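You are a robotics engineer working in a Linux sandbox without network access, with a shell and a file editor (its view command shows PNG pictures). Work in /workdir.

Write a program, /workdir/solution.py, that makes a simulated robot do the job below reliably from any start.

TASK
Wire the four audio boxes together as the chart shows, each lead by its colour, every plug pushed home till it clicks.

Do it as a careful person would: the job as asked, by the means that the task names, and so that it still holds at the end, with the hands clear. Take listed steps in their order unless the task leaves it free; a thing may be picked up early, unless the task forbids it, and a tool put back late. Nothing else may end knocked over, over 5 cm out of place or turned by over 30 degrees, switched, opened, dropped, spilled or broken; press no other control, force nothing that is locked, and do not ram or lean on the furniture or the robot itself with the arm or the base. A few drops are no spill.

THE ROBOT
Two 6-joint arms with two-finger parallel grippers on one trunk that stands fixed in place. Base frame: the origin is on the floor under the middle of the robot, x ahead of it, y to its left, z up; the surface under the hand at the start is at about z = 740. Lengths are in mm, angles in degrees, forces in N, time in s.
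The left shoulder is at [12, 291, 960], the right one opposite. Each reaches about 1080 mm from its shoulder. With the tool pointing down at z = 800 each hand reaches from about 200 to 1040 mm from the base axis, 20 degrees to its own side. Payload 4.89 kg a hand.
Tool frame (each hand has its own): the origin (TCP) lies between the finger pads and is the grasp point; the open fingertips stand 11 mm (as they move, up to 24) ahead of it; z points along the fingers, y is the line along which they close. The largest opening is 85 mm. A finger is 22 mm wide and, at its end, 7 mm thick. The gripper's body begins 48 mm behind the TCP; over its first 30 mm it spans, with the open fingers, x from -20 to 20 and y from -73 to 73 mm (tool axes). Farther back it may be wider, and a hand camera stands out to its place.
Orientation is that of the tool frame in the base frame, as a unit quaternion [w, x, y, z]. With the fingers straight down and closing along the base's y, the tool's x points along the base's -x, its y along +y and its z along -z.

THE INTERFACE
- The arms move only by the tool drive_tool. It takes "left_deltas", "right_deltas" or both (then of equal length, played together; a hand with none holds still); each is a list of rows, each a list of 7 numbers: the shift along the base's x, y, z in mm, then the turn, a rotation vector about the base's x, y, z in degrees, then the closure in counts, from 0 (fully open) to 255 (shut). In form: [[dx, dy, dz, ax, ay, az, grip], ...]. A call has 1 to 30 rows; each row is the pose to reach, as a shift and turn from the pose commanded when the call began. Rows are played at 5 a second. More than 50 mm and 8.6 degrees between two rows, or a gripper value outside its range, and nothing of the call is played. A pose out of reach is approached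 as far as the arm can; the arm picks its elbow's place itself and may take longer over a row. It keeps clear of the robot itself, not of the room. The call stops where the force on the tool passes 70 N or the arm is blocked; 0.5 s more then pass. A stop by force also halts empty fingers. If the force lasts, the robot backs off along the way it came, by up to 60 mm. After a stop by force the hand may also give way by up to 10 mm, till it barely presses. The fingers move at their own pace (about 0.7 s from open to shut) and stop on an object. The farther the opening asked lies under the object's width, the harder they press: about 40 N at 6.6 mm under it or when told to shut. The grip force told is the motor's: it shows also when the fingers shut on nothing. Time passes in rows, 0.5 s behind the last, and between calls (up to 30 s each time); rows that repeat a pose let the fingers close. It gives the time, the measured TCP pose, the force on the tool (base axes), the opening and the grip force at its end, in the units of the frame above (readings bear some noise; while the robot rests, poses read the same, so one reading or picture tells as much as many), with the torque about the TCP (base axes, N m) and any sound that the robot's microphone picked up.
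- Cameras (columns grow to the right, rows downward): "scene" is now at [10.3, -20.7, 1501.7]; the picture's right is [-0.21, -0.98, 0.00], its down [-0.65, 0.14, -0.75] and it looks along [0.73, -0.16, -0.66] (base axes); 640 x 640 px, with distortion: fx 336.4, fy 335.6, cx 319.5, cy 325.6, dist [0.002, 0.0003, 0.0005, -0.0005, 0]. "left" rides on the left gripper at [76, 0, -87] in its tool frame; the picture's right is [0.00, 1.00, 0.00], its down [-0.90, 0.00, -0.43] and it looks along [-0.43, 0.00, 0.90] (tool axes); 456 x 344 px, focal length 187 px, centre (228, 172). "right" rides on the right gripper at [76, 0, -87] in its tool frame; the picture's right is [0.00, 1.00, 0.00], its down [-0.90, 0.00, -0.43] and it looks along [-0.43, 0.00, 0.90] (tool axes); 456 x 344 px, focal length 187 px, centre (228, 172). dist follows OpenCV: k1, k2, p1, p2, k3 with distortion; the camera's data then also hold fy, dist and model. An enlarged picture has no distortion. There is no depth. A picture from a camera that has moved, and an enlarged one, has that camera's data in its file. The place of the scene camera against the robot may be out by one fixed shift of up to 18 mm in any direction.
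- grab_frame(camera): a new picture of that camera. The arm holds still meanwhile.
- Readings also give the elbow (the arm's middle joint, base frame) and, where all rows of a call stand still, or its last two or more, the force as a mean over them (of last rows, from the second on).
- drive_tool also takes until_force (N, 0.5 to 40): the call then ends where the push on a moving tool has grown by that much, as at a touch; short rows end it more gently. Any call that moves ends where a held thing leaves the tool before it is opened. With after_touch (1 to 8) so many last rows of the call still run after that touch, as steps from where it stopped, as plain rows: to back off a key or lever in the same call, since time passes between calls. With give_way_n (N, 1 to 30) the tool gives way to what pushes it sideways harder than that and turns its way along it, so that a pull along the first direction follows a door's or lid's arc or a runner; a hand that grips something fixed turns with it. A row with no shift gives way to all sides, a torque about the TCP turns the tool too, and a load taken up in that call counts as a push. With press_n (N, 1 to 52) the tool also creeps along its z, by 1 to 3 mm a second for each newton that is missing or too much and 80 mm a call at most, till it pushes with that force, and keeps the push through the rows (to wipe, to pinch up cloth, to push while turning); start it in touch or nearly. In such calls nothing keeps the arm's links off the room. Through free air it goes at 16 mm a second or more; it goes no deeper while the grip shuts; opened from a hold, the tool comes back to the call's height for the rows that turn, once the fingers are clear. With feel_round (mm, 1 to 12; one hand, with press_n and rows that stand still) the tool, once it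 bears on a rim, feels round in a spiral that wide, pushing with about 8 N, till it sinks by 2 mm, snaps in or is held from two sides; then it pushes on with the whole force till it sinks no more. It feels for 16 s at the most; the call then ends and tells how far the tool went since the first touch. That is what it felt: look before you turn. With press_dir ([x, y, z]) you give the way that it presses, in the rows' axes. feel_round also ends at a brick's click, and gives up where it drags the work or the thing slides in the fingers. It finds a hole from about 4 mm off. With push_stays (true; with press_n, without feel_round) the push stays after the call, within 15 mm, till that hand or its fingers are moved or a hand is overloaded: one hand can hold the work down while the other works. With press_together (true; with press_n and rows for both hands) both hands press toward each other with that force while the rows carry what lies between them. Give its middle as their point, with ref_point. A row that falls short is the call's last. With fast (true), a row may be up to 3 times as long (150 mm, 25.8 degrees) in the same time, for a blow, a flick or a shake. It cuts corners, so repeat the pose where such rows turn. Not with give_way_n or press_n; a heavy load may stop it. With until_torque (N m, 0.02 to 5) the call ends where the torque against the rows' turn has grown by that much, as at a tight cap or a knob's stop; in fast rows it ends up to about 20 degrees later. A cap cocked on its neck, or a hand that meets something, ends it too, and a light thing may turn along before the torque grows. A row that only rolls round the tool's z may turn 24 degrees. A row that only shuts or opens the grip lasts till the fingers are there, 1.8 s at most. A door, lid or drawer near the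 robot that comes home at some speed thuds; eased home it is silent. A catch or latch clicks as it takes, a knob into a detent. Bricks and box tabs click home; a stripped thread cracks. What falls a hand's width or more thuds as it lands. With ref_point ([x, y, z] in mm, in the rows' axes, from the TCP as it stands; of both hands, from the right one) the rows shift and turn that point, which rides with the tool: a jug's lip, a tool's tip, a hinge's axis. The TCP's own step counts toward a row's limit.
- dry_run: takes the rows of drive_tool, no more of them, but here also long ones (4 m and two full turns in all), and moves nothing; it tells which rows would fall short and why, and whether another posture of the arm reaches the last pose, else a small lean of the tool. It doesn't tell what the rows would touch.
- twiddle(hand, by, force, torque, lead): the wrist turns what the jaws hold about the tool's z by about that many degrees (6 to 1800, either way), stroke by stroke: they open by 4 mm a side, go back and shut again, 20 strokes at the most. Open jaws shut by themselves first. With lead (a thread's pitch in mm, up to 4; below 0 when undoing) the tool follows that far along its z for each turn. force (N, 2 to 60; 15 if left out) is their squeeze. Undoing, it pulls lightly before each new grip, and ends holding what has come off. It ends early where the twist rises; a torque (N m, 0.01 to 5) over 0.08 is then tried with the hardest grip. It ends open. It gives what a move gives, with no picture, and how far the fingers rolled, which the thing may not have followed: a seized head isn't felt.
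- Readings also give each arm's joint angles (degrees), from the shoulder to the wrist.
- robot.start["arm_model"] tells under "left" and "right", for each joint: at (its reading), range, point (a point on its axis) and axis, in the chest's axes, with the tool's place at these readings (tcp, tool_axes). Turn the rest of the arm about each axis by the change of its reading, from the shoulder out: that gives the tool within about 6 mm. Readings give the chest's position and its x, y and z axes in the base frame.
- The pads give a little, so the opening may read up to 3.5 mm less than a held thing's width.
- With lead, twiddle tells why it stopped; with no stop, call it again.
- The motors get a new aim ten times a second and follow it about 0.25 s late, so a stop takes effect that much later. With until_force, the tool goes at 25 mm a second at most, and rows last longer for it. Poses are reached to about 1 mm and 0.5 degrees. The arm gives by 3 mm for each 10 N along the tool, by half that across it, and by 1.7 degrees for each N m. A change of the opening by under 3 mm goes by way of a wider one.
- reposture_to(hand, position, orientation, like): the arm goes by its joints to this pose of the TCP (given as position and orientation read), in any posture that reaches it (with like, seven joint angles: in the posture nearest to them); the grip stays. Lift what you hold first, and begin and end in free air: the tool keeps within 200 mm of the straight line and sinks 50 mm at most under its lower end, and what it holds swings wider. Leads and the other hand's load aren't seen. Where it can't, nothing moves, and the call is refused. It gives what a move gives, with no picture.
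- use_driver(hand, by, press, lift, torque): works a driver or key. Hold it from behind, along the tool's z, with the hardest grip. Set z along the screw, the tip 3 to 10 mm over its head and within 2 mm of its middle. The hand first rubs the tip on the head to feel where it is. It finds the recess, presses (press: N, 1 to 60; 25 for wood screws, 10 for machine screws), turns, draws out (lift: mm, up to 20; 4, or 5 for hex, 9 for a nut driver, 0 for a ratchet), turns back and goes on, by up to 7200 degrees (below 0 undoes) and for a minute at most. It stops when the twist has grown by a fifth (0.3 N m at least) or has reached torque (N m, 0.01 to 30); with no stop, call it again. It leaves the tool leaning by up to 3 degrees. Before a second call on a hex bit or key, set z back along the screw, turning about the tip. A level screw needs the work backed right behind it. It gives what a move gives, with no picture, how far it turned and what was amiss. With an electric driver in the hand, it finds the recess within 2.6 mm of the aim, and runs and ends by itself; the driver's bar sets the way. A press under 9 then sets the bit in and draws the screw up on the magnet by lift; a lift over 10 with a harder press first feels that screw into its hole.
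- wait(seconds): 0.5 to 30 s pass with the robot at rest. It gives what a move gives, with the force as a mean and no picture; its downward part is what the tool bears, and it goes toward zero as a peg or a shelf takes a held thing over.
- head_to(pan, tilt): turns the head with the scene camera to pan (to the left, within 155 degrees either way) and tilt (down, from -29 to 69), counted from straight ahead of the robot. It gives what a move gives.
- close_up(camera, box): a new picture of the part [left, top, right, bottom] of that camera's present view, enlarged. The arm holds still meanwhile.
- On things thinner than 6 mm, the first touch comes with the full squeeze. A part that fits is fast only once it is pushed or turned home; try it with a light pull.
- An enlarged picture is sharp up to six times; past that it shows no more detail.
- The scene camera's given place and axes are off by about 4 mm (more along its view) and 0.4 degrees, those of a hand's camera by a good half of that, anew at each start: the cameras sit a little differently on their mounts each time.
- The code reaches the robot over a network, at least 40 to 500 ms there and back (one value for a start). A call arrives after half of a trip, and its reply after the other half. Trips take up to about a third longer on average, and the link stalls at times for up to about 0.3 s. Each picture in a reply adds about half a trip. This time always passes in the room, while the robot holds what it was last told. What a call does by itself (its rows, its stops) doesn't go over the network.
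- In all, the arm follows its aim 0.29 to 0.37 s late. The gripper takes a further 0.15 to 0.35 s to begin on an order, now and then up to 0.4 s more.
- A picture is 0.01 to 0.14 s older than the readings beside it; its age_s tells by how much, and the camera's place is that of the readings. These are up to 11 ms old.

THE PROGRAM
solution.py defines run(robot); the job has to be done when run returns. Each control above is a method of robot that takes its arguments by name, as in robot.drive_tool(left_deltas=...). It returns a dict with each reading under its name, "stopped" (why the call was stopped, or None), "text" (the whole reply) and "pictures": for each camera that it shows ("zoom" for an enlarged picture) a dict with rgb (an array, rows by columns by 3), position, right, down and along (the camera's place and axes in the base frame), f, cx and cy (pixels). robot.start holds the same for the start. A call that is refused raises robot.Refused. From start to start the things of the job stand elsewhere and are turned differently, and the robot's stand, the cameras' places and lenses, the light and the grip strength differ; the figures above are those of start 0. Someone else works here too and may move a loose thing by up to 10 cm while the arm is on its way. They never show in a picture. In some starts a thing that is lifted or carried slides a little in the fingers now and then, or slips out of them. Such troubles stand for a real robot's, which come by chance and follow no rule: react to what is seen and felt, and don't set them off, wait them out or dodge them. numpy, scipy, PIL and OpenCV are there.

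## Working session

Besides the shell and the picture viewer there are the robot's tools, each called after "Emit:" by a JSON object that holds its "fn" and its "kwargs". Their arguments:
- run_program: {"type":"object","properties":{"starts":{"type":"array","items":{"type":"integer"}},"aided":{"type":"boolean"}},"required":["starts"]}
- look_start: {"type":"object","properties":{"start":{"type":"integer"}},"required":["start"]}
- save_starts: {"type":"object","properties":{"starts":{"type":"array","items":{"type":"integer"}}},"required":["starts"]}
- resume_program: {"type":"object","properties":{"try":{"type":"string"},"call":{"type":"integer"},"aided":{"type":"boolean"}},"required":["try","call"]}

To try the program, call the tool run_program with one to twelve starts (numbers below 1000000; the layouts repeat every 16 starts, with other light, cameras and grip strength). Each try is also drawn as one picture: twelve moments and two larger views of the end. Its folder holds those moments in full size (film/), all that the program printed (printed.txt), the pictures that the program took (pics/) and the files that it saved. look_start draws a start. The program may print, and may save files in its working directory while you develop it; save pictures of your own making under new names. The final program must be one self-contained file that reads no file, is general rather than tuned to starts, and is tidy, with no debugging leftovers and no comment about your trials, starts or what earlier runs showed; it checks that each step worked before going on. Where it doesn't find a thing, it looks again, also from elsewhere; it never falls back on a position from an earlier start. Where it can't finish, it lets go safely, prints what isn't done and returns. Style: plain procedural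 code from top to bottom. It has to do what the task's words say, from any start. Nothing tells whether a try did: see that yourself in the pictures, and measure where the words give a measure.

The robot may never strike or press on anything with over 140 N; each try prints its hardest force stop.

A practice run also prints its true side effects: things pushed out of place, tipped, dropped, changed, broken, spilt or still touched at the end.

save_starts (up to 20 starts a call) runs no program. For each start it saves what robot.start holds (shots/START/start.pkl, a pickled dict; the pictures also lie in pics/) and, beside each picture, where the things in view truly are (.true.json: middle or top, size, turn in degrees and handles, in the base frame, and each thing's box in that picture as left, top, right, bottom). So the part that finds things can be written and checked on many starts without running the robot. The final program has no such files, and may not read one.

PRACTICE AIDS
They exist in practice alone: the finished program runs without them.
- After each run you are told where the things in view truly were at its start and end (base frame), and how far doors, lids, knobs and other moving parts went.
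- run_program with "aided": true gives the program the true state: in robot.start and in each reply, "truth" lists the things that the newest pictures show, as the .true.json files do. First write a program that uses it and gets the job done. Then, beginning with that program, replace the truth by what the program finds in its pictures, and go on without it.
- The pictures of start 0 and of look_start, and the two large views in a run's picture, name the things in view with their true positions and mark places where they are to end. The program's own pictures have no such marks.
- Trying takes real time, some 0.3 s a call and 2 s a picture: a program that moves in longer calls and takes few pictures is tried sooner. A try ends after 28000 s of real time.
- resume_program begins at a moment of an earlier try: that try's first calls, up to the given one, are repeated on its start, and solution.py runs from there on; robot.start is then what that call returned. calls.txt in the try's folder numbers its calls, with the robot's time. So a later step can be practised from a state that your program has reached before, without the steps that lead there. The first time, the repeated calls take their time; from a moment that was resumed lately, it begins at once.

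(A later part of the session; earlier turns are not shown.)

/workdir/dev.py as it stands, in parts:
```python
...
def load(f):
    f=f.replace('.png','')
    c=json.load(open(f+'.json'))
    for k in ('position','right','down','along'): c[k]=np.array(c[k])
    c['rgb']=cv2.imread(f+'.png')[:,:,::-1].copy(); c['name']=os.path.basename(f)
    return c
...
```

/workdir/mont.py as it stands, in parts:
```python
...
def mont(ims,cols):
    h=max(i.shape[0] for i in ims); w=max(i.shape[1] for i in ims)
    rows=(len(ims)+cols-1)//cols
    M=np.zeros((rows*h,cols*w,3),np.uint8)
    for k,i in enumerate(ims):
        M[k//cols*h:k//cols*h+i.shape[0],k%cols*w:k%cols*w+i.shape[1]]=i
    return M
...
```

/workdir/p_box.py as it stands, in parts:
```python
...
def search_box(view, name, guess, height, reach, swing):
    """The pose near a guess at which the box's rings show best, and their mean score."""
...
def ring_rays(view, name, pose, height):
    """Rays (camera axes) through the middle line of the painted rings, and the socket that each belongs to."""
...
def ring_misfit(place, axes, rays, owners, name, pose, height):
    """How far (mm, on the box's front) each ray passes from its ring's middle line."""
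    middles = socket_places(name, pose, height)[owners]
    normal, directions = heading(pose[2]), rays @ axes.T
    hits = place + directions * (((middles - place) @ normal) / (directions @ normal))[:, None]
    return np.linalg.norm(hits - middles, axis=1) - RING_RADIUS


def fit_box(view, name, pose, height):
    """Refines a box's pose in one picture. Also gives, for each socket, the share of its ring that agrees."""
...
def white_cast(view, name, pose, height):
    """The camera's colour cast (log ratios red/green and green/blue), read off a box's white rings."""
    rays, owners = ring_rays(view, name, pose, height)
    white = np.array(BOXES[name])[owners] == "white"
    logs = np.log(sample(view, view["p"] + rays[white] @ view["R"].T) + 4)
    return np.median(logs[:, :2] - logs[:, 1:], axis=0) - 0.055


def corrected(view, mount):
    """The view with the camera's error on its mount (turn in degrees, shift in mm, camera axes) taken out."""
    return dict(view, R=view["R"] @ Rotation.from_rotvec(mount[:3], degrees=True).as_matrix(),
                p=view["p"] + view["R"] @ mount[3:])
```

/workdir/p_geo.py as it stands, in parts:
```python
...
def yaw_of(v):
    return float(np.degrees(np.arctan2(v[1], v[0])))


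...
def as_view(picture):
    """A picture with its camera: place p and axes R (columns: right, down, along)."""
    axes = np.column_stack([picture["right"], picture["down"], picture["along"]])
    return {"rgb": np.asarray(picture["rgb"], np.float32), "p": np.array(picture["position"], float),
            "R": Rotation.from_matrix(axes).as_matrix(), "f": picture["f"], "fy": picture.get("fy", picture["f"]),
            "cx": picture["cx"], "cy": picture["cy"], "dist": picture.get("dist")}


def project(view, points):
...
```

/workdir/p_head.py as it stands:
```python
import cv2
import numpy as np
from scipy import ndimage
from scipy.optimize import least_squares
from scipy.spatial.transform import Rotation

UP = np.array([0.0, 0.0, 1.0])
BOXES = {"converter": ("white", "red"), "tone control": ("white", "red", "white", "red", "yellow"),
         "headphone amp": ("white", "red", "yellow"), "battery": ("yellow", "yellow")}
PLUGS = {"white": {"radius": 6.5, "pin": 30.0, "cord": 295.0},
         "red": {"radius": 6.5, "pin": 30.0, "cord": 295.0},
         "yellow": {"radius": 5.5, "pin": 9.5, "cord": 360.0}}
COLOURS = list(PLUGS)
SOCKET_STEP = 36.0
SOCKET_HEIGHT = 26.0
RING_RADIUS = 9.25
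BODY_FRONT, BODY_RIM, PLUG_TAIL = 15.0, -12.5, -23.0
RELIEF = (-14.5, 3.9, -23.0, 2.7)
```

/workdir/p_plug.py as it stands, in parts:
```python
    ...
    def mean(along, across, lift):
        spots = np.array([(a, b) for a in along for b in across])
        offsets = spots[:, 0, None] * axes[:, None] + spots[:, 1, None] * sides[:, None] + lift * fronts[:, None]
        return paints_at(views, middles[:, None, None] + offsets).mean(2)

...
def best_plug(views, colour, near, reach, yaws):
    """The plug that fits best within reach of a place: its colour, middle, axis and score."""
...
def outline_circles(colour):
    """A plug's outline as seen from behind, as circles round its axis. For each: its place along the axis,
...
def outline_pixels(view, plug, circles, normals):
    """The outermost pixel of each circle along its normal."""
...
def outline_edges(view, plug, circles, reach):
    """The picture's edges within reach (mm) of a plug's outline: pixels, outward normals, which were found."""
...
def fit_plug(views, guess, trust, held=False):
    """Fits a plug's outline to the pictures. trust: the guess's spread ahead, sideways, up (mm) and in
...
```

```bash
cd /workdir && cat p_plug.py p_exp.py dev.py mont.py; ls runs runs/007_start0 runs/007_start0/pics; nproc; free -g
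```

```text
# ---------------------------------------------------------------- plugs and cords

def ramp(value, low, high):
    return np.clip((value - low) / (high - low), 0.0, 1.0)


def paint_layers(view):
    """Soft masks of the picture, judged against the wood nearby: white, red, yellow, black, and any grey."""
    if "layers" not in view:
        logs = np.log(cv2.GaussianBlur(view["rgb"], (0, 0), 0.6) + 4)
        warm, gold = logs[..., 0] - logs[..., 1] - view["cast"][0], logs[..., 1] - logs[..., 2] - view["cast"][1]
        bright = logs[..., 1] > max(np.log(50), np.percentile(logs[..., 1], 85) - 0.6)
        wooden = (bright & (warm + gold > 0.14) & (warm < 0.4) & (gold < 0.6)).astype(np.float32)
        weight = cv2.blur(wooden, (71, 71)) + 0.02

        def nearby(image):
            usual = np.median(image[wooden > 0] if wooden.any() else image)
            return (cv2.blur(np.float32(image * wooden), (71, 71)) + 0.02 * usual) / weight

        level = logs[..., 1] - nearby(logs[..., 1])
        tint = (warm + gold) / np.clip(nearby(warm + gold), 0.18, 0.4)
        grey = ramp(tint, 0.6, 0.35) * ramp(warm + gold, -0.4, -0.25)
        view["layers"] = np.dstack([
            grey * ramp(level, -0.45, -0.2),
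            ramp(warm - 0.5 * np.maximum(gold - 0.2, 0), 0.4, 0.7) * ramp(level + warm, -1.0, -0.7),
            ramp(gold - nearby(gold), 0.25, 0.5) * ramp(warm, 0.5, 0.35) * ramp(level, -0.9, -0.6),
            ramp(level + np.maximum(warm, 0), -0.6, -1.0),
            grey]).astype(np.float32)
    return view["layers"]


def paints_at(views, points):
    """The paint layers at these points, each from the last of the pictures that shows it."""
    values = np.zeros(points.shape[:-1] + (5,), np.float32)
    for view in views:
        seen = in_view(view, points, 2)
        if seen.any():
            values[seen] = sample(view, points[seen], paint_layers(view))
    return values


def plug_scores(views, colour, middles, yaws):
    """How well a level plug fits the pictures for each middle and heading (about 2 at best)."""
    radius, own = PLUGS[colour]["radius"], COLOURS.index(colour)
    sight = unit(views[0]["p"] - middles.mean(0))
    axes = np.array([heading(yaw) for yaw in yaws])
    sides = np.cross(axes, sight)
    sides /= np.linalg.norm(sides, axis=1)[:, None]
    fronts = np.cross(sides, axes)

    def mean(along, across, lift):
        spots = np.array([(a, b) for a in along for b in across])
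        offsets = spots[:, 0, None] * axes[:, None] + spots[:, 1, None] * sides[:, None] + lift * fronts[:, None]
        return paints_at(views, middles[:, None, None] + offsets).mean(2)

    body = mean((-11, -6, 0, 6, 11), (2 - radius, 0, radius - 2), 2.0)[..., own]
    flanks = mean((-9, 0, 9), (-radius - 3, radius + 3), 0.0)[..., own]
    relief = mean((-18, -20, -21.5), (-1, 1), 2.0)[..., 3]
    cord = mean((-27, -30), (0,), 0.0)[..., own]
    pin = mean((21, 23), (-1, 1), 1.0)
    shoulders = mean((21, 24), (-radius, radius), 0.0)[..., own]
    metal = pin[..., 4] - (0 if colour == "white" else pin[..., own])
    return body * (1.0 + 0.7 * relief + 0.15 * cord + 0.2 * metal) - 0.4 * flanks - 0.3 * shoulders


def best_plug(views, colour, near, reach, yaws):
    """The plug that fits best within reach of a place: its colour, middle, axis and score."""
    for step, span in ((2.0, reach), (0.7, 2.1)):
        dx, dy = np.meshgrid(*[np.arange(-span, span + 0.01, step)] * 2)
        middles = near + np.column_stack([dx.ravel(), dy.ravel(), np.zeros(dx.size)])
        scores = plug_scores(views, colour, middles, yaws)
        i, j = np.unravel_index(scores.argmax(), scores.shape)
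        near, yaws, yaw = middles[i], yaws[j] + np.arange(-8, 8.1, 2), yaws[j]
    return {"colour": colour, "at": near, "axis": heading(yaw), "score": float(scores.max())}


def find_plugs(views, grid, allowed, table):
    """The plugs that lie on a millimetre grid of table points."""
    disc = cv2.getStructuringElement(cv2.MORPH_ELLIPSE, (9, 9)).astype(np.float32)
    plugs = []
    for own, colour in enumerate(COLOURS):
        points = grid * [1, 1, 0] + (table + PLUGS[colour]["radius"]) * UP
        solid = cv2.filter2D(paints_at(views, points)[..., own], -1, disc / disc.sum())
        solid = np.where(allowed & (solid > 0.6), cv2.GaussianBlur(solid, (0, 0), 4), 0)
        found = []
        for _ in range(24):
            spot = np.unravel_index(solid.argmax(), solid.shape)
            if solid[spot] == 0:
                break
            plug = best_plug(views, colour, points[spot], 10, np.arange(0, 360, 10.0))
            cv2.circle(solid, spot[::-1], 9, 0, -1)
            if plug["score"] > 1.05:
                found.append(plug)
                offsets = points - plug["at"]
                solid[(np.abs(offsets @ plug["axis"]) < 18) & (np.abs(offsets @ np.cross(UP, plug["axis"])) < 7)] = 0
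        for plug in sorted(found, key=lambda p: -p["score"]):
            if all(np.linalg.norm(plug["at"] - other["at"]) > 11 for other in plugs):
                plugs.append(plug)
    return plugs


def cord_costs(views, start, ends, table):
    """Follows the cord from one plug; for each of the other plugs, how badly it fits as the far end."""
    colour, step = start["colour"], 4.0
    own, length = COLOURS.index(colour), PLUGS[colour]["cord"]
    eye = views[0]["p"]

    def flat_tail(plug):
        line = plug["at"] + np.outer([PLUG_TAIL, PLUG_TAIL - 10], plug["axis"])
        line = eye + (line - eye) * ((table + 4 - eye[2]) / (line[:, 2] - eye[2]))[:, None]
        return line[0], np.radians(yaw_of(line[1] - line[0]))

    place, angle = flat_tail(start)
    places, angles, costs = place[None], np.array([angle]), np.zeros(1)
    tails = [flat_tail(plug) for plug in ends]
    best = np.full(len(ends), 99.0)
    bends = np.radians([-27, -17, -9, -4, 0, 4, 9, 17, 27])
    for count in range(1, int((length + 50) / step)):
        angles = (angles[:, None] + bends).ravel()
        moves = step * np.column_stack([np.cos(angles), np.sin(angles), np.zeros(len(angles))])
        places = np.repeat(places, len(bends), 0) + moves
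        paints = paints_at(views, places[:, None] - moves[:, None] * np.array([0, 0.5])[:, None]).mean(1)
        missing = np.clip(1 - 1.4 * paints[:, own] - 0.6 * np.delete(paints[:, :3], own, 1).max(1), 0, 1)
        costs = (costs[:, None] + 2.0 * bends ** 2).ravel() + missing
        order = np.argsort(costs)
        cells = np.round(np.column_stack([places[order, :2] / 2, np.degrees(angles[order]) % 360 / 12]))
        keep = order[np.sort(np.unique(cells @ [1e6, 1e2, 1], return_index=True)[1])[:500]]
        places, angles, costs = places[keep], angles[keep], costs[keep]
        for k, (tail, way) in enumerate(tails):
            miss = np.linalg.norm(places - tail, axis=1) / 4 + 3 * (1 + np.cos(angles - way))
            best[k] = min(best[k], (costs + miss).min() + max(abs(count * step - length) - 25, 0) / 4)
    return best


def outline_circles(colour):
    """A plug's outline as seen from behind, as circles round its axis. For each: its place along the axis,
    its radius, the outline's normal there (degrees from the axis in the picture) and the layer inside."""
    radius, own = PLUGS[colour]["radius"], COLOURS.index(colour)
    front = [(BODY_FRONT, radius, angle, own) for angle in (3, 9, 16, 24, 33, 43, 54)]
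    flank = [(along, radius, 88, own) for along in np.linspace(BODY_RIM, BODY_FRONT - 2, 7)]
    rear = [(BODY_RIM, radius, angle, own) for angle in (97, 104, 111, 118)]
    relief = [(RELIEF[0], RELIEF[1], angle, 3) for angle in (6, 20, 40, 65)]
    cone = [(RELIEF[0] + t * (RELIEF[2] - RELIEF[0]), RELIEF[1] + t * (RELIEF[3] - RELIEF[1]), 98, 3)
            for t in (0.4, 0.65, 0.9)]
    half = np.array(front + flank + rear + relief + cone)
    return np.vstack([half, half * [1, 1, -1, 1]])


def outline_pixels(view, plug, circles, normals):
    """The outermost pixel of each circle along its normal."""
    side = unit(np.cross(UP, plug["axis"]))
    angles = np.radians(np.arange(0, 360, 3))[:, None]
    out = np.cos(angles) * side + np.sin(angles) * np.cross(plug["axis"], side)
    pixels = project(view, plug["at"] + circles[:, 0, None, None] * plug["axis"] + circles[:, 1, None, None] * out)
    return pixels[np.arange(len(circles)), (pixels * normals[:, None]).sum(2).argmax(1)]


def outline_edges(view, plug, circles, reach):
    """The picture's edges within reach (mm) of a plug's outline: pixels, outward normals, which were found."""
    ahead = np.diff(project(view, [plug["at"], plug["at"] + plug["axis"]]), axis=0)[0]
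    angles = np.radians(yaw_of(ahead) + circles[:, 2])
    normals = np.column_stack([np.cos(angles), np.sin(angles)])
    pixels = outline_pixels(view, plug, circles, normals)
    scale = view["f"] / ((plug["at"] - view["p"]) @ view["R"][:, 2])
    depths = np.arange(-reach - 1.2, reach + 1.21, 0.05)
    lines = (pixels[:, None] + normals[:, None] * (depths * scale)[:, None] - 0.5).astype(np.float32)
    shades = cv2.remap(cv2.GaussianBlur(view["rgb"], (0, 0), 0.7), lines, None, cv2.INTER_CUBIC)
    paint = cv2.remap(paint_layers(view), lines, None, cv2.INTER_LINEAR)
    paint = ndimage.uniform_filter1d(paint[np.arange(len(circles)), :, circles[:, 3].astype(int)], 15, axis=1)
    slope = np.linalg.norm(shades[:, 28:-20] - shades[:, 20:-28], axis=2)
    slope = ndimage.gaussian_filter1d(slope, 1.5, axis=1)
    strength = slope * (0.15 + paint[:, 8:-40]) * (1.3 - paint[:, 40:-8])
    strength[slope < ndimage.maximum_filter1d(slope, 7, axis=1)] = 0
    strength[:, [0, -1]] = 0
    found = pixels + normals * (depths[24:-24][strength.argmax(1)] * scale)[:, None]
    return found, normals, (strength.max(1) > 5) / scale


def fit_plug(views, guess, trust, held=False):
    """Fits a plug's outline to the pictures. trust: the guess's spread ahead, sideways, up (mm) and in
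    heading and tilt (degrees). Gives the plug, with the share of its outline that agrees as "fit"."""
    side = unit(np.cross(UP, guess["axis"]))
    frame = np.array([guess["axis"], side, np.cross(guess["axis"], side)])
    circles = outline_circles(guess["colour"])
    if held:
        circles = circles[np.abs(circles[:, 2]) != 88]

    def posed(x):
        return dict(guess, at=guess["at"] + x[:3] @ frame, axis=unit(np.r_[1, np.tan(np.radians(x[3:]))] @ frame))

    x = np.zeros(5)
    for reach in (3.0, 1.8, 1.0, 0.6):
        edges = [outline_edges(view, posed(x), circles, reach) for view in views]

        def misfit(y):
            return np.concatenate([((outline_pixels(view, posed(y), circles, normals) - found) * normals).sum(1) * mm
                                   for view, (found, normals, mm) in zip(views, edges)])

        def weighed(y):
            errors = misfit(y) / (0.3 * reach)
            return np.r_[np.sign(errors) * np.sqrt(np.log1p(errors ** 2)), y / trust]

        x = least_squares(weighed, x, max_nfev=25).x
    seen = np.concatenate([mm > 0 for _, _, mm in edges])
    return dict(posed(x), fit=float((seen & (np.abs(misfit(x)) < 0.3)).mean()))


S={}
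def show(r,h,tag=''):
    R=q2R(r[h+'_orientation']); hd=heading(-45)
    F=np.array(r[h+'_force'])
    ex=[l[:150] for l in r['text'].split('\n') if not l.startswith(('left','right','clock','chest','head'))]
    print(tag,r['clock'],r[h+'_position'],'F(a,l,z)',np.round([F@hd,F@heading(45),F[2]],1).tolist(),'w',r[h+'_grip_width'],r[h+'_finger_force'],ex or '')
def q2R(q): return Rotation.from_quat([q[1],q[2],q[3],q[0]]).as_matrix()
def pose(h): return np.array(S['r'][h+'_position']),q2R(S['r'][h+'_orientation'])
def rel(robot,h,d,rv=(0,0,0),g=None,step=40,hold=1,tag=None,**kw):
    g=S.get('g'+h,0) if g is None else g; S['g'+h]=g
    d=np.array(d,float); rv=np.array(rv,float)
    n=int(max(np.linalg.norm(d)/step,np.linalg.norm(rv)/7))+1
    rows=[[*(d*(i+1)/n),*(rv*(i+1)/n),g] for i in range(n)]
    rows+=[rows[-1]]*hold
    r=robot.drive_tool(**{h+'_deltas':[[float(x) for x in w] for w in rows]},**kw); S['r']=r
    if tag is not None: show(r,h,tag)
    return r
def move(robot,h,p,R,**kw):
    p0,R0=pose(h)
    return rel(robot,h,np.array(p)-p0,Rotation.from_matrix(R@R0.T).as_rotvec(degrees=True),**kw)
def settle(robot,h,p,R,n=3,**kw):
    for i in range(n):
        move(robot,h,p,R,**kw); p0,R0=pose(h)
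        e=p0-p; a=Rotation.from_matrix(R@R0.T).as_rotvec(degrees=True)
        print('   err',e.round(1),a.round(1))
        if np.linalg.norm(e)<.35: break
def grab(robot,h): return as_view(robot.grab_frame(camera=h)['pictures'][h])
def zoom(robot,h,c,P,k):
    u,v=project(c,P); H,W=c['rgb'].shape[:2]; w=W/k/2; hh=H/k/2
    u=np.clip(u,w,W-w); v=np.clip(v,hh,H-hh)
    return as_view(robot.close_up(camera=h,box=[int(u-w),int(v-hh),int(u-w)+int(2*w),int(v-hh)+int(2*hh)])['pictures']['zoom'])
import numpy as np, cv2, json, glob, os
from mont import mont
def load(f):
    f=f.replace('.png','')
    c=json.load(open(f+'.json'))
    for k in ('position','right','down','along'): c[k]=np.array(c[k])
    c['rgb']=cv2.imread(f+'.png')[:,:,::-1].copy(); c['name']=os.path.basename(f)
    return c
def save(n,rgb): cv2.imwrite(n,np.clip(rgb,0,255).astype(np.uint8)[:,:,::-1] if rgb.ndim==3 else np.clip(rgb,0,255).astype(np.uint8))
def ray(c,u,v): 
    d=c['along']+c['right']*(u-c['cx'])/c['f']+c['down']*(v-c['cy'])/c['f']; return d/np.linalg.norm(d)
def tri(obs):
    A=np.zeros((3,3));b=np.zeros(3)
    for c,u,v in obs:
        d=ray(c,u,v); M=np.eye(3)-np.outer(d,d); A+=M; b+=M@c['position']
    return np.linalg.solve(A,b)
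def onz(c,u,v,z):
    d=ray(c,u,v); return c['position']+d*(z-c['position'][2])/d[2]
import cv2,numpy as np,sys
def mont(ims,cols):
    h=max(i.shape[0] for i in ims); w=max(i.shape[1] for i in ims)
    rows=(len(ims)+cols-1)//cols
    M=np.zeros((rows*h,cols*w,3),np.uint8)
    for k,i in enumerate(ims):
        M[k//cols*h:k//cols*h+i.shape[0],k%cols*w:k%cols*w+i.shape[1]]=i
    return M
if __name__=='__main__':
    out=sys.argv[1]; cols=int(sys.argv[2]); sc=float(sys.argv[3])
    cv2.imwrite(out,mont([cv2.resize(cv2.imread(f),None,fx=sc,fy=sc,interpolation=cv2.INTER_AREA if sc<1 else cv2.INTER_CUBIC) for f in sys.argv[4:]],cols))
runs:
002_start0
003_start0
004_start0
004_start1
004_start10
004_start11
004_start2
004_start3
004_start4
004_start5
004_start6
004_start7
004_start8
004_start9
005_start12
005_start13
005_start14
005_start15
006_start0
007_start0

runs/007_start0:
calls.txt
film
film.png
pics
printed.txt
solution.py

runs/007_start0/pics:
000_left.json
000_left.png
000_right.json
000_right.png
000_scene.json
000_scene.png
005_right.json
005_right.png
006_zoom.json
006_zoom.png
009_right.json
009_right.png
010_zoom.json
010_zoom.png
012_right.json
012_right.png
013_zoom.json
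013_zoom.png
016_right.json
016_right.png
017_zoom.json
017_zoom.png
019_right.json
019_right.png
020_zoom.json
020_zoom.png
023_right.json
023_right.png
024_zoom.json
024_zoom.png
030_right.json
030_right.png
031_zoom.json
031_zoom.png
033_right.json
033_right.png
035_zoom.json
035_zoom.png
037_right.json
037_right.png
038_zoom.json
038_zoom.png
039_zoom.json
039_zoom.png
049_right.json
049_right.png
050_zoom.json
050_zoom.png
053_right.json
053_right.png
054_zoom.json
054_zoom.png
057_right.json
057_right.png
058_zoom.json
058_zoom.png
060_right.json
060_right.png
062_zoom.json
062_zoom.png
068_right.json
068_right.png
069_zoom.json
069_zoom.png
071_right.json
071_right.png
072_zoom.json
072_zoom.png
075_right.json
075_right.png
076_zoom.json
076_zoom.png
077_zoom.json
077_zoom.png
094_right.json
094_right.png
095_zoom.json
095_zoom.png
099_right.json
099_right.png
100_zoom.json
100_zoom.png
102_scene.json
102_scene.png
103_zoom.json
103_zoom.png
2
               total        used        free      shared  buff/cache   available
Mem:               3           0           3           0           0           3
Swap:              0           0           0
```

```bash
cd /workdir && tail -n 75 runs/007_start0/solution.py; cat t3.py t4.py; cd runs/007_start0/pics; python ../../../mont.py ../../../v/a.png 4 1 019_right.png 020_zoom.png 023_right.png 024_zoom.png 030_right.png 031_zoom.png 033_right.png 035_zoom.png 037_right.png 038_zoom.png 039_zoom.png 049_right.png 050_zoom.png 053_right.png 054_zoom.png 103_zoom.png
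```

```text
    seen = np.concatenate([mm > 0 for _, _, mm in edges])
    return dict(posed(x), fit=float((seen & (np.abs(misfit(x)) < 0.3)).mean()))


S={}
def show(r,h,tag=''):
    R=q2R(r[h+'_orientation']); hd=heading(-45)
    F=np.array(r[h+'_force'])
    ex=[l[:150] for l in r['text'].split('\n') if not l.startswith(('left','right','clock','chest','head'))]
    print(tag,r['clock'],r[h+'_position'],'F(a,l,z)',np.round([F@hd,F@heading(45),F[2]],1).tolist(),'w',r[h+'_grip_width'],r[h+'_finger_force'],ex or '')
def q2R(q): return Rotation.from_quat([q[1],q[2],q[3],q[0]]).as_matrix()
def pose(h): return np.array(S['r'][h+'_position']),q2R(S['r'][h+'_orientation'])
def rel(robot,h,d,rv=(0,0,0),g=None,step=40,hold=1,tag=None,**kw):
    g=S.get('g'+h,0) if g is None else g; S['g'+h]=g
    d=np.array(d,float); rv=np.array(rv,float)
    n=int(max(np.linalg.norm(d)/step,np.linalg.norm(rv)/7))+1
    rows=[[*(d*(i+1)/n),*(rv*(i+1)/n),g] for i in range(n)]
    rows+=[rows[-1]]*hold
    r=robot.drive_tool(**{h+'_deltas':[[float(x) for x in w] for w in rows]},**kw); S['r']=r
    if tag is not None: show(r,h,tag)
    return r
def move(robot,h,p,R,**kw):
    p0,R0=pose(h)
    return rel(robot,h,np.array(p)-p0,Rotation.from_matrix(R@R0.T).as_rotvec(degrees=True),**kw)
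def settle(robot,h,p,R,n=3,**kw):
    for i in range(n):
        move(robot,h,p,R,**kw); p0,R0=pose(h)
        e=p0-p; a=Rotation.from_matrix(R@R0.T).as_rotvec(degrees=True)
        print('   err',e.round(1),a.round(1))
        if np.linalg.norm(e)<.35: break
def grab(robot,h): return as_view(robot.grab_frame(camera=h)['pictures'][h])
def zoom(robot,h,c,P,k):
    u,v=project(c,P); H,W=c['rgb'].shape[:2]; w=W/k/2; hh=H/k/2
    u=np.clip(u,w,W-w); v=np.clip(v,hh,H-hh)
    return as_view(robot.close_up(camera=h,box=[int(u-w),int(v-hh),int(u-w)+int(2*w),int(v-hh)+int(2*hh)])['pictures']['zoom'])
def run(robot):
    S['r']=robot.start; h='right'
    move(robot,'left',[480,380,1100],tool_axes(0,0))
    C=np.array([701,-310,766.])
    move(robot,h,[640,-290,900],tool_axes(-45,20))
    for yaw,pit,roll,d in ((-45,40,0,150),(-10,25,0,150),(-80,25,0,150),(-45,5,0,190)):
        R=tool_axes(yaw,pit,roll); along=R@[-.43,0,.9]; a=unit(along-.25*(R@[-.9,0,-.43]))
        P=C-a*d-R@[76,0,-87]; P[2]=max(P[2],825)
        move(robot,h,P,R,hold=2,tag='cal'); c=grab(robot,h); zoom(robot,h,c,C,2)
    for B,yaw,sock in (([697-9.1,-184+6.2,746.5],-34,('headphone amp',[700.13,-310.75,-44.95],0)),([543.6,-345,745.5],-68,('battery',[586.8,-396.05,-49.44],1))):
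        B=np.array(B); hd=heading(yaw); R=tool_axes(yaw,25)
        P=B-hd*7; P[2]=767.6
        move(robot,h,P+[0,0,70]+hd*45,R,g=170,hold=2); c=grab(robot,h); zoom(robot,h,c,B,4)
        move(robot,h,P+[0,0,25],R,hold=2); c=grab(robot,h); zoom(robot,h,c,B,4)
        settle(robot,h,P,R,step=10); show(S['r'],h,'down')
        rel(robot,h,[0,0,0],g=255,hold=3,tag='shut')
        c=grab(robot,h); zoom(robot,h,c,B,4)
        Pg,Rg=pose(h); o=Rg.T@(B-Pg); print('o',o)
        rel(robot,h,[0,0,30],step=10,tag='lift')
        c=grab(robot,h); zoom(robot,h,c,B+30*UP,4)
        Sk=socket_places(sock[0],sock[1],766.1)[sock[2]]; hd=heading(sock[1][2]); R=tool_axes(sock[1][2],25)
        pin=30 if sock[2]==0 else 9.5
        P=Sk-hd*(15+pin+6)-R@o
        move(robot,h,P-hd*15+15*UP,R,step=20); c=grab(robot,h); zoom(robot,h,c,Sk,2); zoom(robot,h,c,Sk-hd*(36+pin)+15*UP,4)
        settle(robot,h,P,R,step=10)
        print('P',P,'home',P+hd*(pin+6))
        if pin==30:
            rel(robot,h,[0,0,3.])
            rel(robot,h,hd*10,step=2,until_force=4,tag='touch')
            r=rel(robot,h,[0,0,0],hold=1,press_n=22,feel_round=5,press_dir=[float(x) for x in hd],tag='feel'); print(r['text'].split('head pan')[1])
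        else:
            for i in range(12):
                r=rel(robot,h,hd*5,step=2,hold=2,tag=str(5+5*i))
                if np.linalg.norm(r[h+'_force'])>25: break
        c=grab(robot,h); zoom(robot,h,c,Sk-20*hd,3)
        rel(robot,h,[0,0,0],g=185,hold=2,tag='open')
        rel(robot,h,[0,0,60]-hd*10,step=15)
        c=grab(robot,h); zoom(robot,h,c,Sk-20*hd,3)
    move(robot,h,[430,-620,1100],tool_axes(0,0))
    c=grab(robot,'scene'); zoom(robot,'scene',c,Sk-50*hd+[50,50,0],4)
exec(open('p_head.py').read()); exec(open('p_geo.py').read())
def stretch(h,p,R):
    sg=1 if h=='right' else -1
    W=np.array(p)-242*R[:,2]-[60,-420*sg,960]
    r=np.hypot(*W[:2]); a=np.arctan2(W[1],W[0])-sg*np.arcsin(134/r)
    e=np.array([np.cos(a),np.sin(a),0]); n=np.cross(UP,e)
    ax=unit(np.cross(R[:,2],n)); 
    w1=W-100*ax-134*sg*n
    return np.linalg.norm(w1)
for S in [(1045,-65),(1040,5),(985,-25),(950,-157),(932,-90),(850,-260),(602,-533),(457,-399)]:
  print(S)
  for h in ('left','right'):
    for roll in (0,20,-20):
      print('  ',h,roll,[(pit,int(stretch(h,np.r_[S,764]-15*heading(-45)-18*tool_axes(-45,pit,roll)[:,2],tool_axes(-45,pit,roll)))) for pit in (0,15,25,30,35,40,45,50)])
print(stretch('right',[839.9, -150.1, 820.4],tool_axes(-42,20)), np.sqrt(425**2+392**2+2*425*392*np.cos(np.radians(66.5))))
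for f in ('p_head','p_geo','p_box'): exec(open(f+'.py').read())
from dev import *
import time
P='runs/003_start0/pics/'
V=[as_view(load(f)) for f in sorted(glob.glob(P+'*.png'))[3:]]
G={'converter':[957,-42,-43],'tone control':[835,-176,-45],'headphone amp':[701,-310,-45],'battery':[588,-397,-50]}
obs=[]
for i,v in enumerate(V):
    for n,g in G.items():
        if in_view(v,socket_places(n,g,766),10).sum()<2: continue
        t=time.time()
        p,s=search_box(v,n,g,766,15,6); p2,a=fit_box(v,n,p,766)
        print(i,n,p.round(1),round(s,2),p2.round(2),a.round(1),round(time.time()-t,2))
        if a.max()>.6: obs.append((v,n,*ring_rays(v,n,p2,766)))
names=list(G)
def res(x,pri=True):
    out=[]
    for v,n,rays,ow in obs:
        k=names.index(n); c=corrected(v,x[:6]); out.append(ring_misfit(c['p'],c['R'],rays,ow,n,x[6+4*k:9+4*k],x[9+4*k])+9.25-x[-1])
    return np.concatenate(out+[x[:3]*.3,x[3:6]*.03]) if pri else out
x0=np.r_[np.zeros(6),np.concatenate([G[n]+[766] for n in names]),9.25]
r=least_squares(res,x0,loss='soft_l1',f_scale=.15)
print(r.x[:6].round(2),r.x[6:-1].reshape(4,4).round(2),r.x[-1],[round(float(np.median(abs(o))),2) for o in res(r.x,False)])
print(np.sqrt(np.diag(np.linalg.inv(r.jac.T@r.jac))).round(2)*.1)
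```

View /workdir/v/a.png

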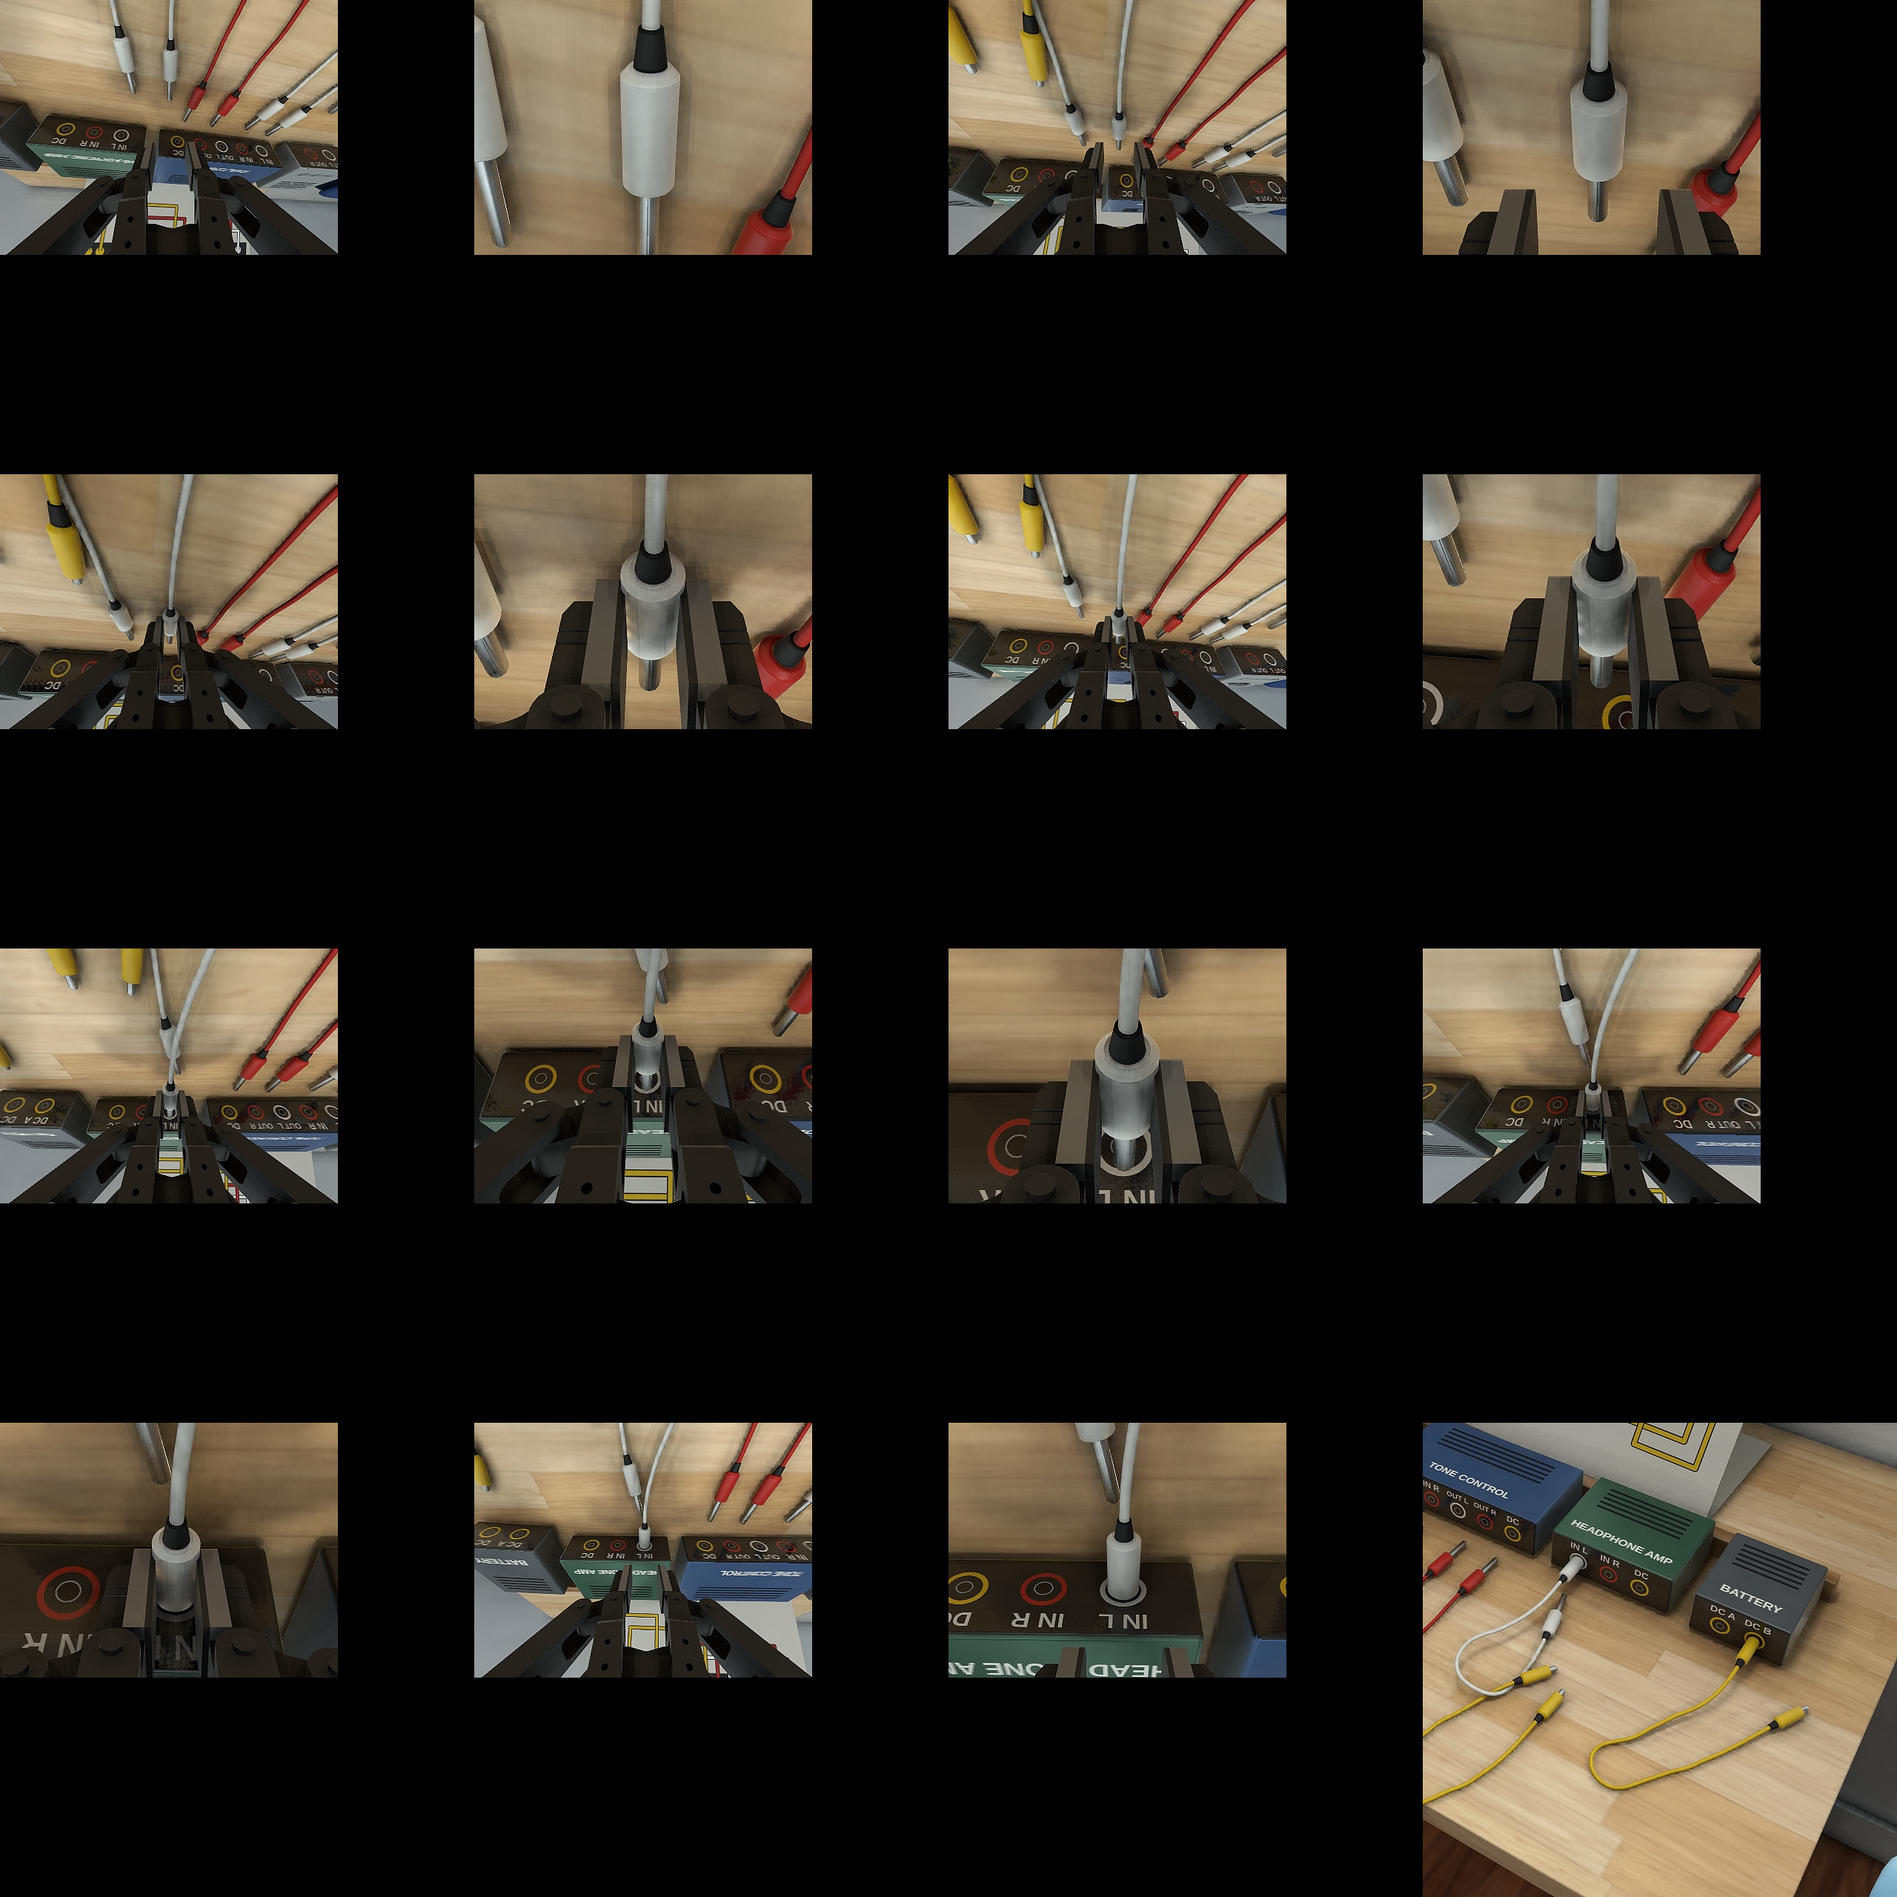

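View /workdir/runs/007_start0/film.png

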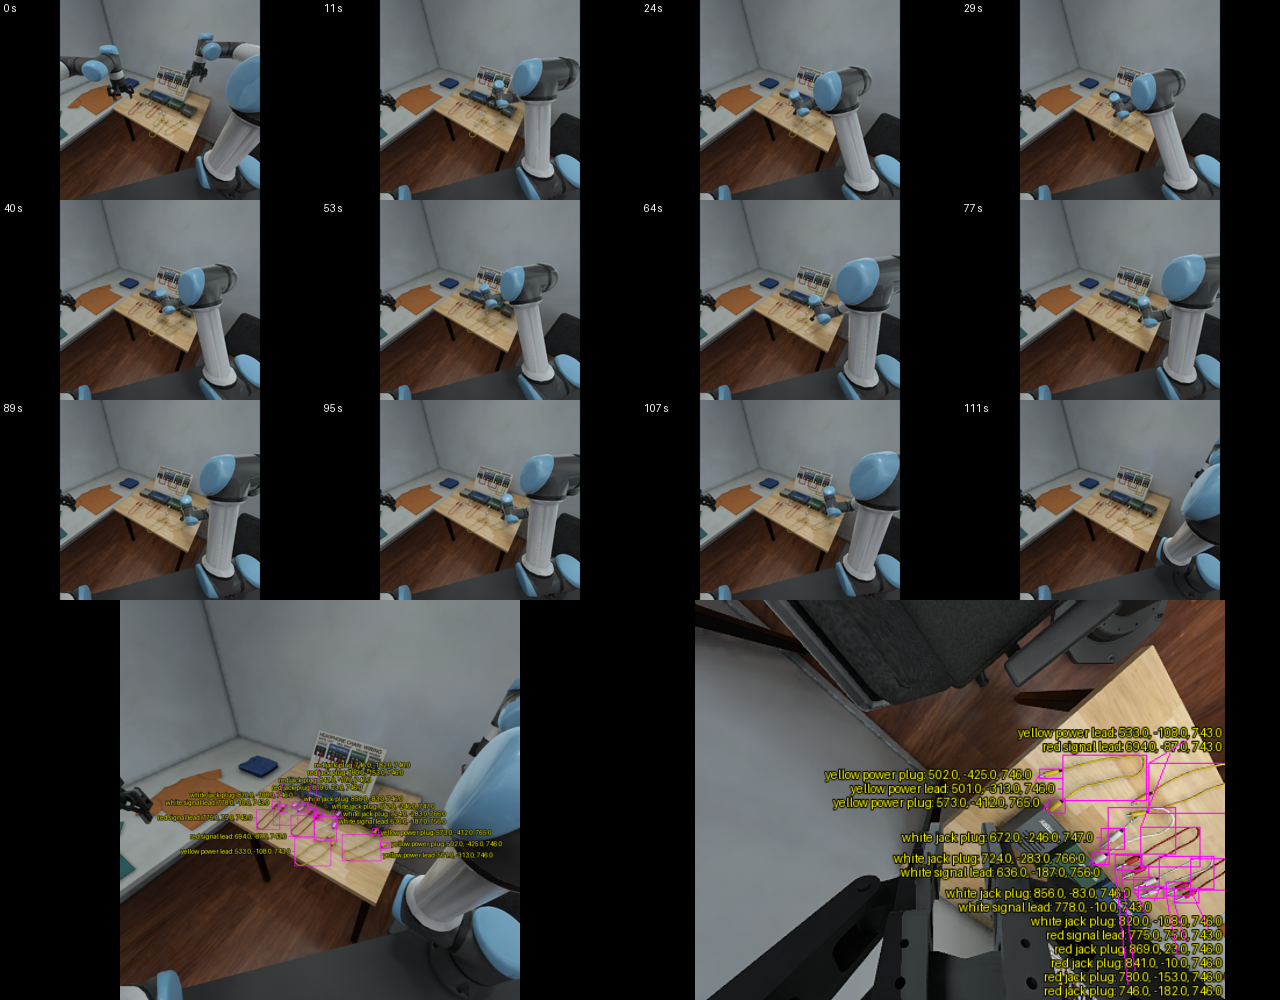

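```bash
cd /workdir && cat > t9.py <<'E'
for f in ('p_head','p_geo','p_box','p_plug'): exec(open(f+'.py').read())
from dev import *
import time
P='runs/007_start0/pics/'
def V(n): return as_view(load(glob.glob(P+'%03d_*.png'%n)[0]))
n='headphone amp'
obs=[]
for i in (5,6,9,10,12,13,16,17):
    v=V(i)
    p,s=search_box(v,n,[700,-310,-45],766,15,6); p2,a=fit_box(v,n,p,766)
    print(i,p2.round(2),a.round(1))
    if a.max()>.6: obs.append((v,n,*ring_rays(v,n,p2,766)))
def res(x,pri=True):
    out=[]
    for v,n,rays,ow in obs:
        c=corrected(v,x[:6]); out.append(ring_misfit(c['p'],c['R'],rays,ow,n,x[6:9],x[9]))
    return np.concatenate(out+[x[:3]*.3,x[3:6]*.03]) if pri else out
r=least_squares(res,np.r_[np.zeros(6),700,-310,-45,766],loss='soft_l1',f_scale=.15)
print(r.x.round(2),[round(float(np.median(abs(o))),2) for o in res(r.x,False)])
print(np.sqrt(np.diag(np.linalg.inv(r.jac.T@r.jac))).round(2)*.1)
mount=r.x[:6]; cast=white_cast(corrected(obs[1][0],mount),n,r.x[6:9],r.x[9]); print(cast)
def C(n): return dict(corrected(V(n),mount),cast=cast)
def draw(v,plug):
    im=cv2.resize(v['rgb'].astype(np.uint8),None,fx=2,fy=2,interpolation=cv2.INTER_CUBIC)
    circles=outline_circles(plug['colour'])
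    found,normals,mm=outline_edges(v,plug,circles,1.0); px=outline_pixels(v,plug,circles,normals)
    for a,b,m in zip(px,found,mm):
        cv2.circle(im,tuple(int(t) for t in a*2),2,(0,255,0),-1)
        if m>0: cv2.circle(im,tuple(int(t) for t in b*2),2,(255,0,255),-1)
    c=(project(v,plug['at'])*2).astype(int)
    x=int(np.clip(c[0]-160,0,912-320)); y=int(np.clip(c[1]-260,0,688-480))
    return im[y:y+480,x:x+320,::-1], ((found-px)*normals).sum(1)*mm
if __name__=='__main__':
  ims=[]
  for col,B,yaw,ids in (('white',[687.9,-177.8,746.5],-34,(20,24)),('yellow',[543.6,-345,745.5],-68,(58,62))):
    vs=[C(i) for i in ids]
    g=best_plug(vs[:1],col,np.array(B),6,np.arange(yaw-20,yaw+21,5.)); print(g)
    t=time.time(); p=fit_plug(vs,g,np.array([3,3,3,8,8.])); print(p,yaw_of(p['axis']),time.time()-t)
    for v in vs:
        im,e=draw(v,p); ims.append(im); e=e.reshape(2,-1); print(e.mean(0).round(2))
  cv2.imwrite('v/a.png',mont(ims,4))
E
python t9.py; cat runs/007_start0/printed.txt | cut -c1-200 | head -60
```

```text
5 [ 702.06 -310.87  -44.96] [0.9 1.  0.9]
6 [ 702.09 -310.9   -44.96] [0.8 1.  0.8]
9 [ 701.25 -309.84  -44.9 ] [1.  0.9 1. ]
10 [ 701.22 -309.87  -44.92] [1. 1. 1.]
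12 [ 701.58 -311.82  -45.13] [1.  1.  0.6]
13 [ 701.61 -311.8   -45.15] [1. 1. 1.]
16 [ 701.6  -310.65  -44.99] [0.7 0.  0.3]
17 [ 701.53 -310.76  -45.01] [1.  0.3 0.6]
[-6.0000e-02  1.7000e-01 -4.0000e-02 -1.8200e+00 -1.1600e+00  2.5000e-01
  7.0001e+02 -3.1099e+02 -4.4910e+01  7.6600e+02] [0.09, 0.08, 0.07, 0.06, 0.05, 0.06, 0.16, 0.08]
[0.018 0.026 0.038 0.056 0.074 0.033 0.012 0.012 0.046 0.038]
[-0.01142257  0.04473097]
{'colour': 'white', 'at': array([ 689.9, -179.8,  746.5]), 'axis': array([ 0.82903757, -0.5591929 ,  0.        ]), 'score': 2.0307161808013916}
{'colour': 'white', 'at': array([ 687.32918637, -177.1544683 ,  746.30059748]), 'axis': array([ 0.83055601, -0.55670066,  0.01615812]), 'score': 2.0307161808013916, 'fit': 0.66} -33.832945616980616 0.9948055744171143
[ 0.1   0.05  0.1   0.1   0.02  0.02  0.05  0.52  0.52  0.5   0.45  0.47
  0.45  0.45  0.52  0.55  0.55  0.52 -0.05 -0.05 -0.08 -0.03  0.1   0.05
  0.05]
[-0.1  -0.08 -0.08 -0.05 -0.03  0.05  0.1   0.52  0.5   0.47  0.47  0.45
  0.42  0.42  0.55  0.55  0.52  0.55  0.05  0.02 -0.    0.02  0.05  0.02
 -0.  ]
{'colour': 'yellow', 'at': array([ 544.3, -344.3,  745.5]), 'axis': array([ 0.34202014, -0.93969262,  0.        ]), 'score': 1.9691472053527832}
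{'colour': 'yellow', 'at': array([ 543.61206469, -344.2618757 ,  745.83782558]), 'axis': array([ 0.38359913, -0.92340839,  0.01298689]), 'score': 1.9691472053527832, 'fit': 0.63} -67.44119294072817 0.6180133819580078
[ 0.12  0.07  0.1   0.07  0.07  0.02  0.05  0.5   0.45  0.47  0.47  0.47
  0.45  0.42  0.5   0.55  0.57  0.52 -0.03 -0.05 -0.03 -0.03  0.07  0.02
  0.02]
[-0.08 -0.08 -0.1  -0.   -0.08 -0.03  0.1   0.45  0.47  0.47  0.45  0.42
  0.4   0.37  0.42  0.37  0.17  0.15  0.05  0.02  0.02  0.02  0.02  0.02
 -0.03]
cal 7.3 [697.9, -307.9, 839.8] F(a,l,z) [0.1, 0.7, -0.3] w 85.3 0.0 
cal 10.7 [717.0, -312.1, 840.5] F(a,l,z) [-0.4, 0.5, -0.7] w 85.3 0.1 
cal 15.0 [703.7, -326.1, 840.0] F(a,l,z) [-1.0, 0.3, -0.4] w 85.3 0.0 
cal 18.4 [721.4, -330.6, 868.9] F(a,l,z) [-0.2, -0.5, 0.0] w 85.3 0.1 
   err [ 0.  -0.2 -1.4] [ 0.2 -0.2 -0.3]
   err [ 0.1 -0.3  0.4] [ 0.2 -0.3  0.4]
   err [ 0.  -0.5  0.3] [-0.1  0.4 -0.1]
down 29.0 [682.1, -174.4, 767.9] F(a,l,z) [-1.0, 0.1, 0.0] w 28.7 0.1 
shut 31.3 [682.1, -174.3, 767.9] F(a,l,z) [-0.5, -0.4, -1.3] w 13.0 40.3 
o [ 3.01608648  0.20373464 22.24211578]
lift 34.2 [682.5, -173.1, 797.0] F(a,l,z) [-0.6, 0.6, -0.4] w 13.0 40.0 
   err [-0.5 -0.1  0.2] [-0.   0.1 -0. ]
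   err [-0.4 -0.1  0.4] [-0.   0.1 -0. ]
   err [-0.1  0.2 -0.7] [ 0.3 -0.2  0.1]
P [ 684.60779734 -244.67542074  787.53285596] home [ 710.08584618 -270.10904076  787.53285596]
touch 46.2 [691.2, -251.0, 788.4] F(a,l,z) [0.5, 0.2, -0.9] w 13.0 40.0 ["stopped in row 7 (right hand): the force on the tool changed by as much as was asked; the commanded pose now lies on the row's
feel 53.3 [713.2, -271.5, 788.0] F(a,l,z) [-1.3, -0.8, -1.7] w 13.0 40.2 ['the right tool went since the first touch: [15.1, -14.1, -0.1]', 'heard: snap', 'stopped in row 2 (right hand): it sank and b
, tilt: [-12.2, 41.3]
heard: snap
stopped in row 2 (right hand): it sank and bears again, or is held from two sides; the commanded pose is now the measured one
open 56.0 [713.2, -271.5, 788.0] F(a,l,z) [0.4, 0.6, 0.6] w 23.7 0.1 
   err [-1.5  0.6 -0.2] [0.1 0.  0.2]
   err [ 0.4  0.1 -0.9] [-0.4 -0.2 -0.2]
   err [ 0.1 -1.   0.2] [ 0.2  0.  -0.2]
down 69.2 [541.1, -339.5, 767.8] F(a,l,z) [-0.2, -0.1, 0.0] w 28.9 0.1 
shut 71.5 [541.1, -339.5, 767.9] F(a,l,z) [-0.1, 0.8, -0.3] w 11.2 40.0 
o [ 4.08286133  0.25041318 22.8369774 ]
lift 74.4 [541.1, -338.3, 797.9] F(a,l,z) [0.1, -0.3, 0.0] w 11.2 39.7 
   err [ 0.1 -0.4 -1. ] [0.  0.1 0.2]
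   err [ 0.1 -0.3 -0.1] [ 0.   0.  -0.4]
P [ 549.23265654 -380.22447317  788.52282221] home [ 559.31143835 -392.00021762  788.52282221]
5 83.3 [551.8, -384.3, 788.7] F(a,l,z) [-0.1, 0.5, 0.0] w 11.2 40.0 
10 85.3 [555.2, -387.0, 788.1] F(a,l,z) [-3.6, 1.9, 0.2] w 11.2 39.6 
15 87.2 [557.1, -389.0, 788.4] F(a,l,z) [-9.5, 4.5, 0.5] w 11.2 39.5 
20 89.1 [559.6, -393.5, 788.3] F(a,l,z) [-11.2, 2.0, 0.4] w 11.2 39.7 ['heard: snap']
25 91.1 [564.2, -398.8, 787.7] F(a,l,z) [-5.9, -0.5, -2.7] w 11.2 39.6 
30 93.0 [566.9, -401.9, 787.6] F(a,l,z) [-8.2, -1.6, -1.5] w 11.2 39.9 
35 94.9 [570.1, -406.4, 787.6] F(a,l,z) [-6.9, -1.0, -4.5] w 11.2 39.6 
40 96.8 [572.8, -408.9, 787.3] F(a,l,z) [-7.4, 0.3, -0.9] w 11.2 40.3 
45 98.8 [573.0, -410.6, 787.4] F(a,l,z) [-20.6, -3.2, 1.8] w 11.2 40.4 
50 100.8 [573.2, -410.9, 787.7] F(a,l,z) [-34.9, -2.8, 2.6] w 11.2 39.6 
open 104.4 [572.8, -410.7, 787.7] F(a,l,z) [-2.3, -0.8, 0.1] w 22.8 0.2 
```

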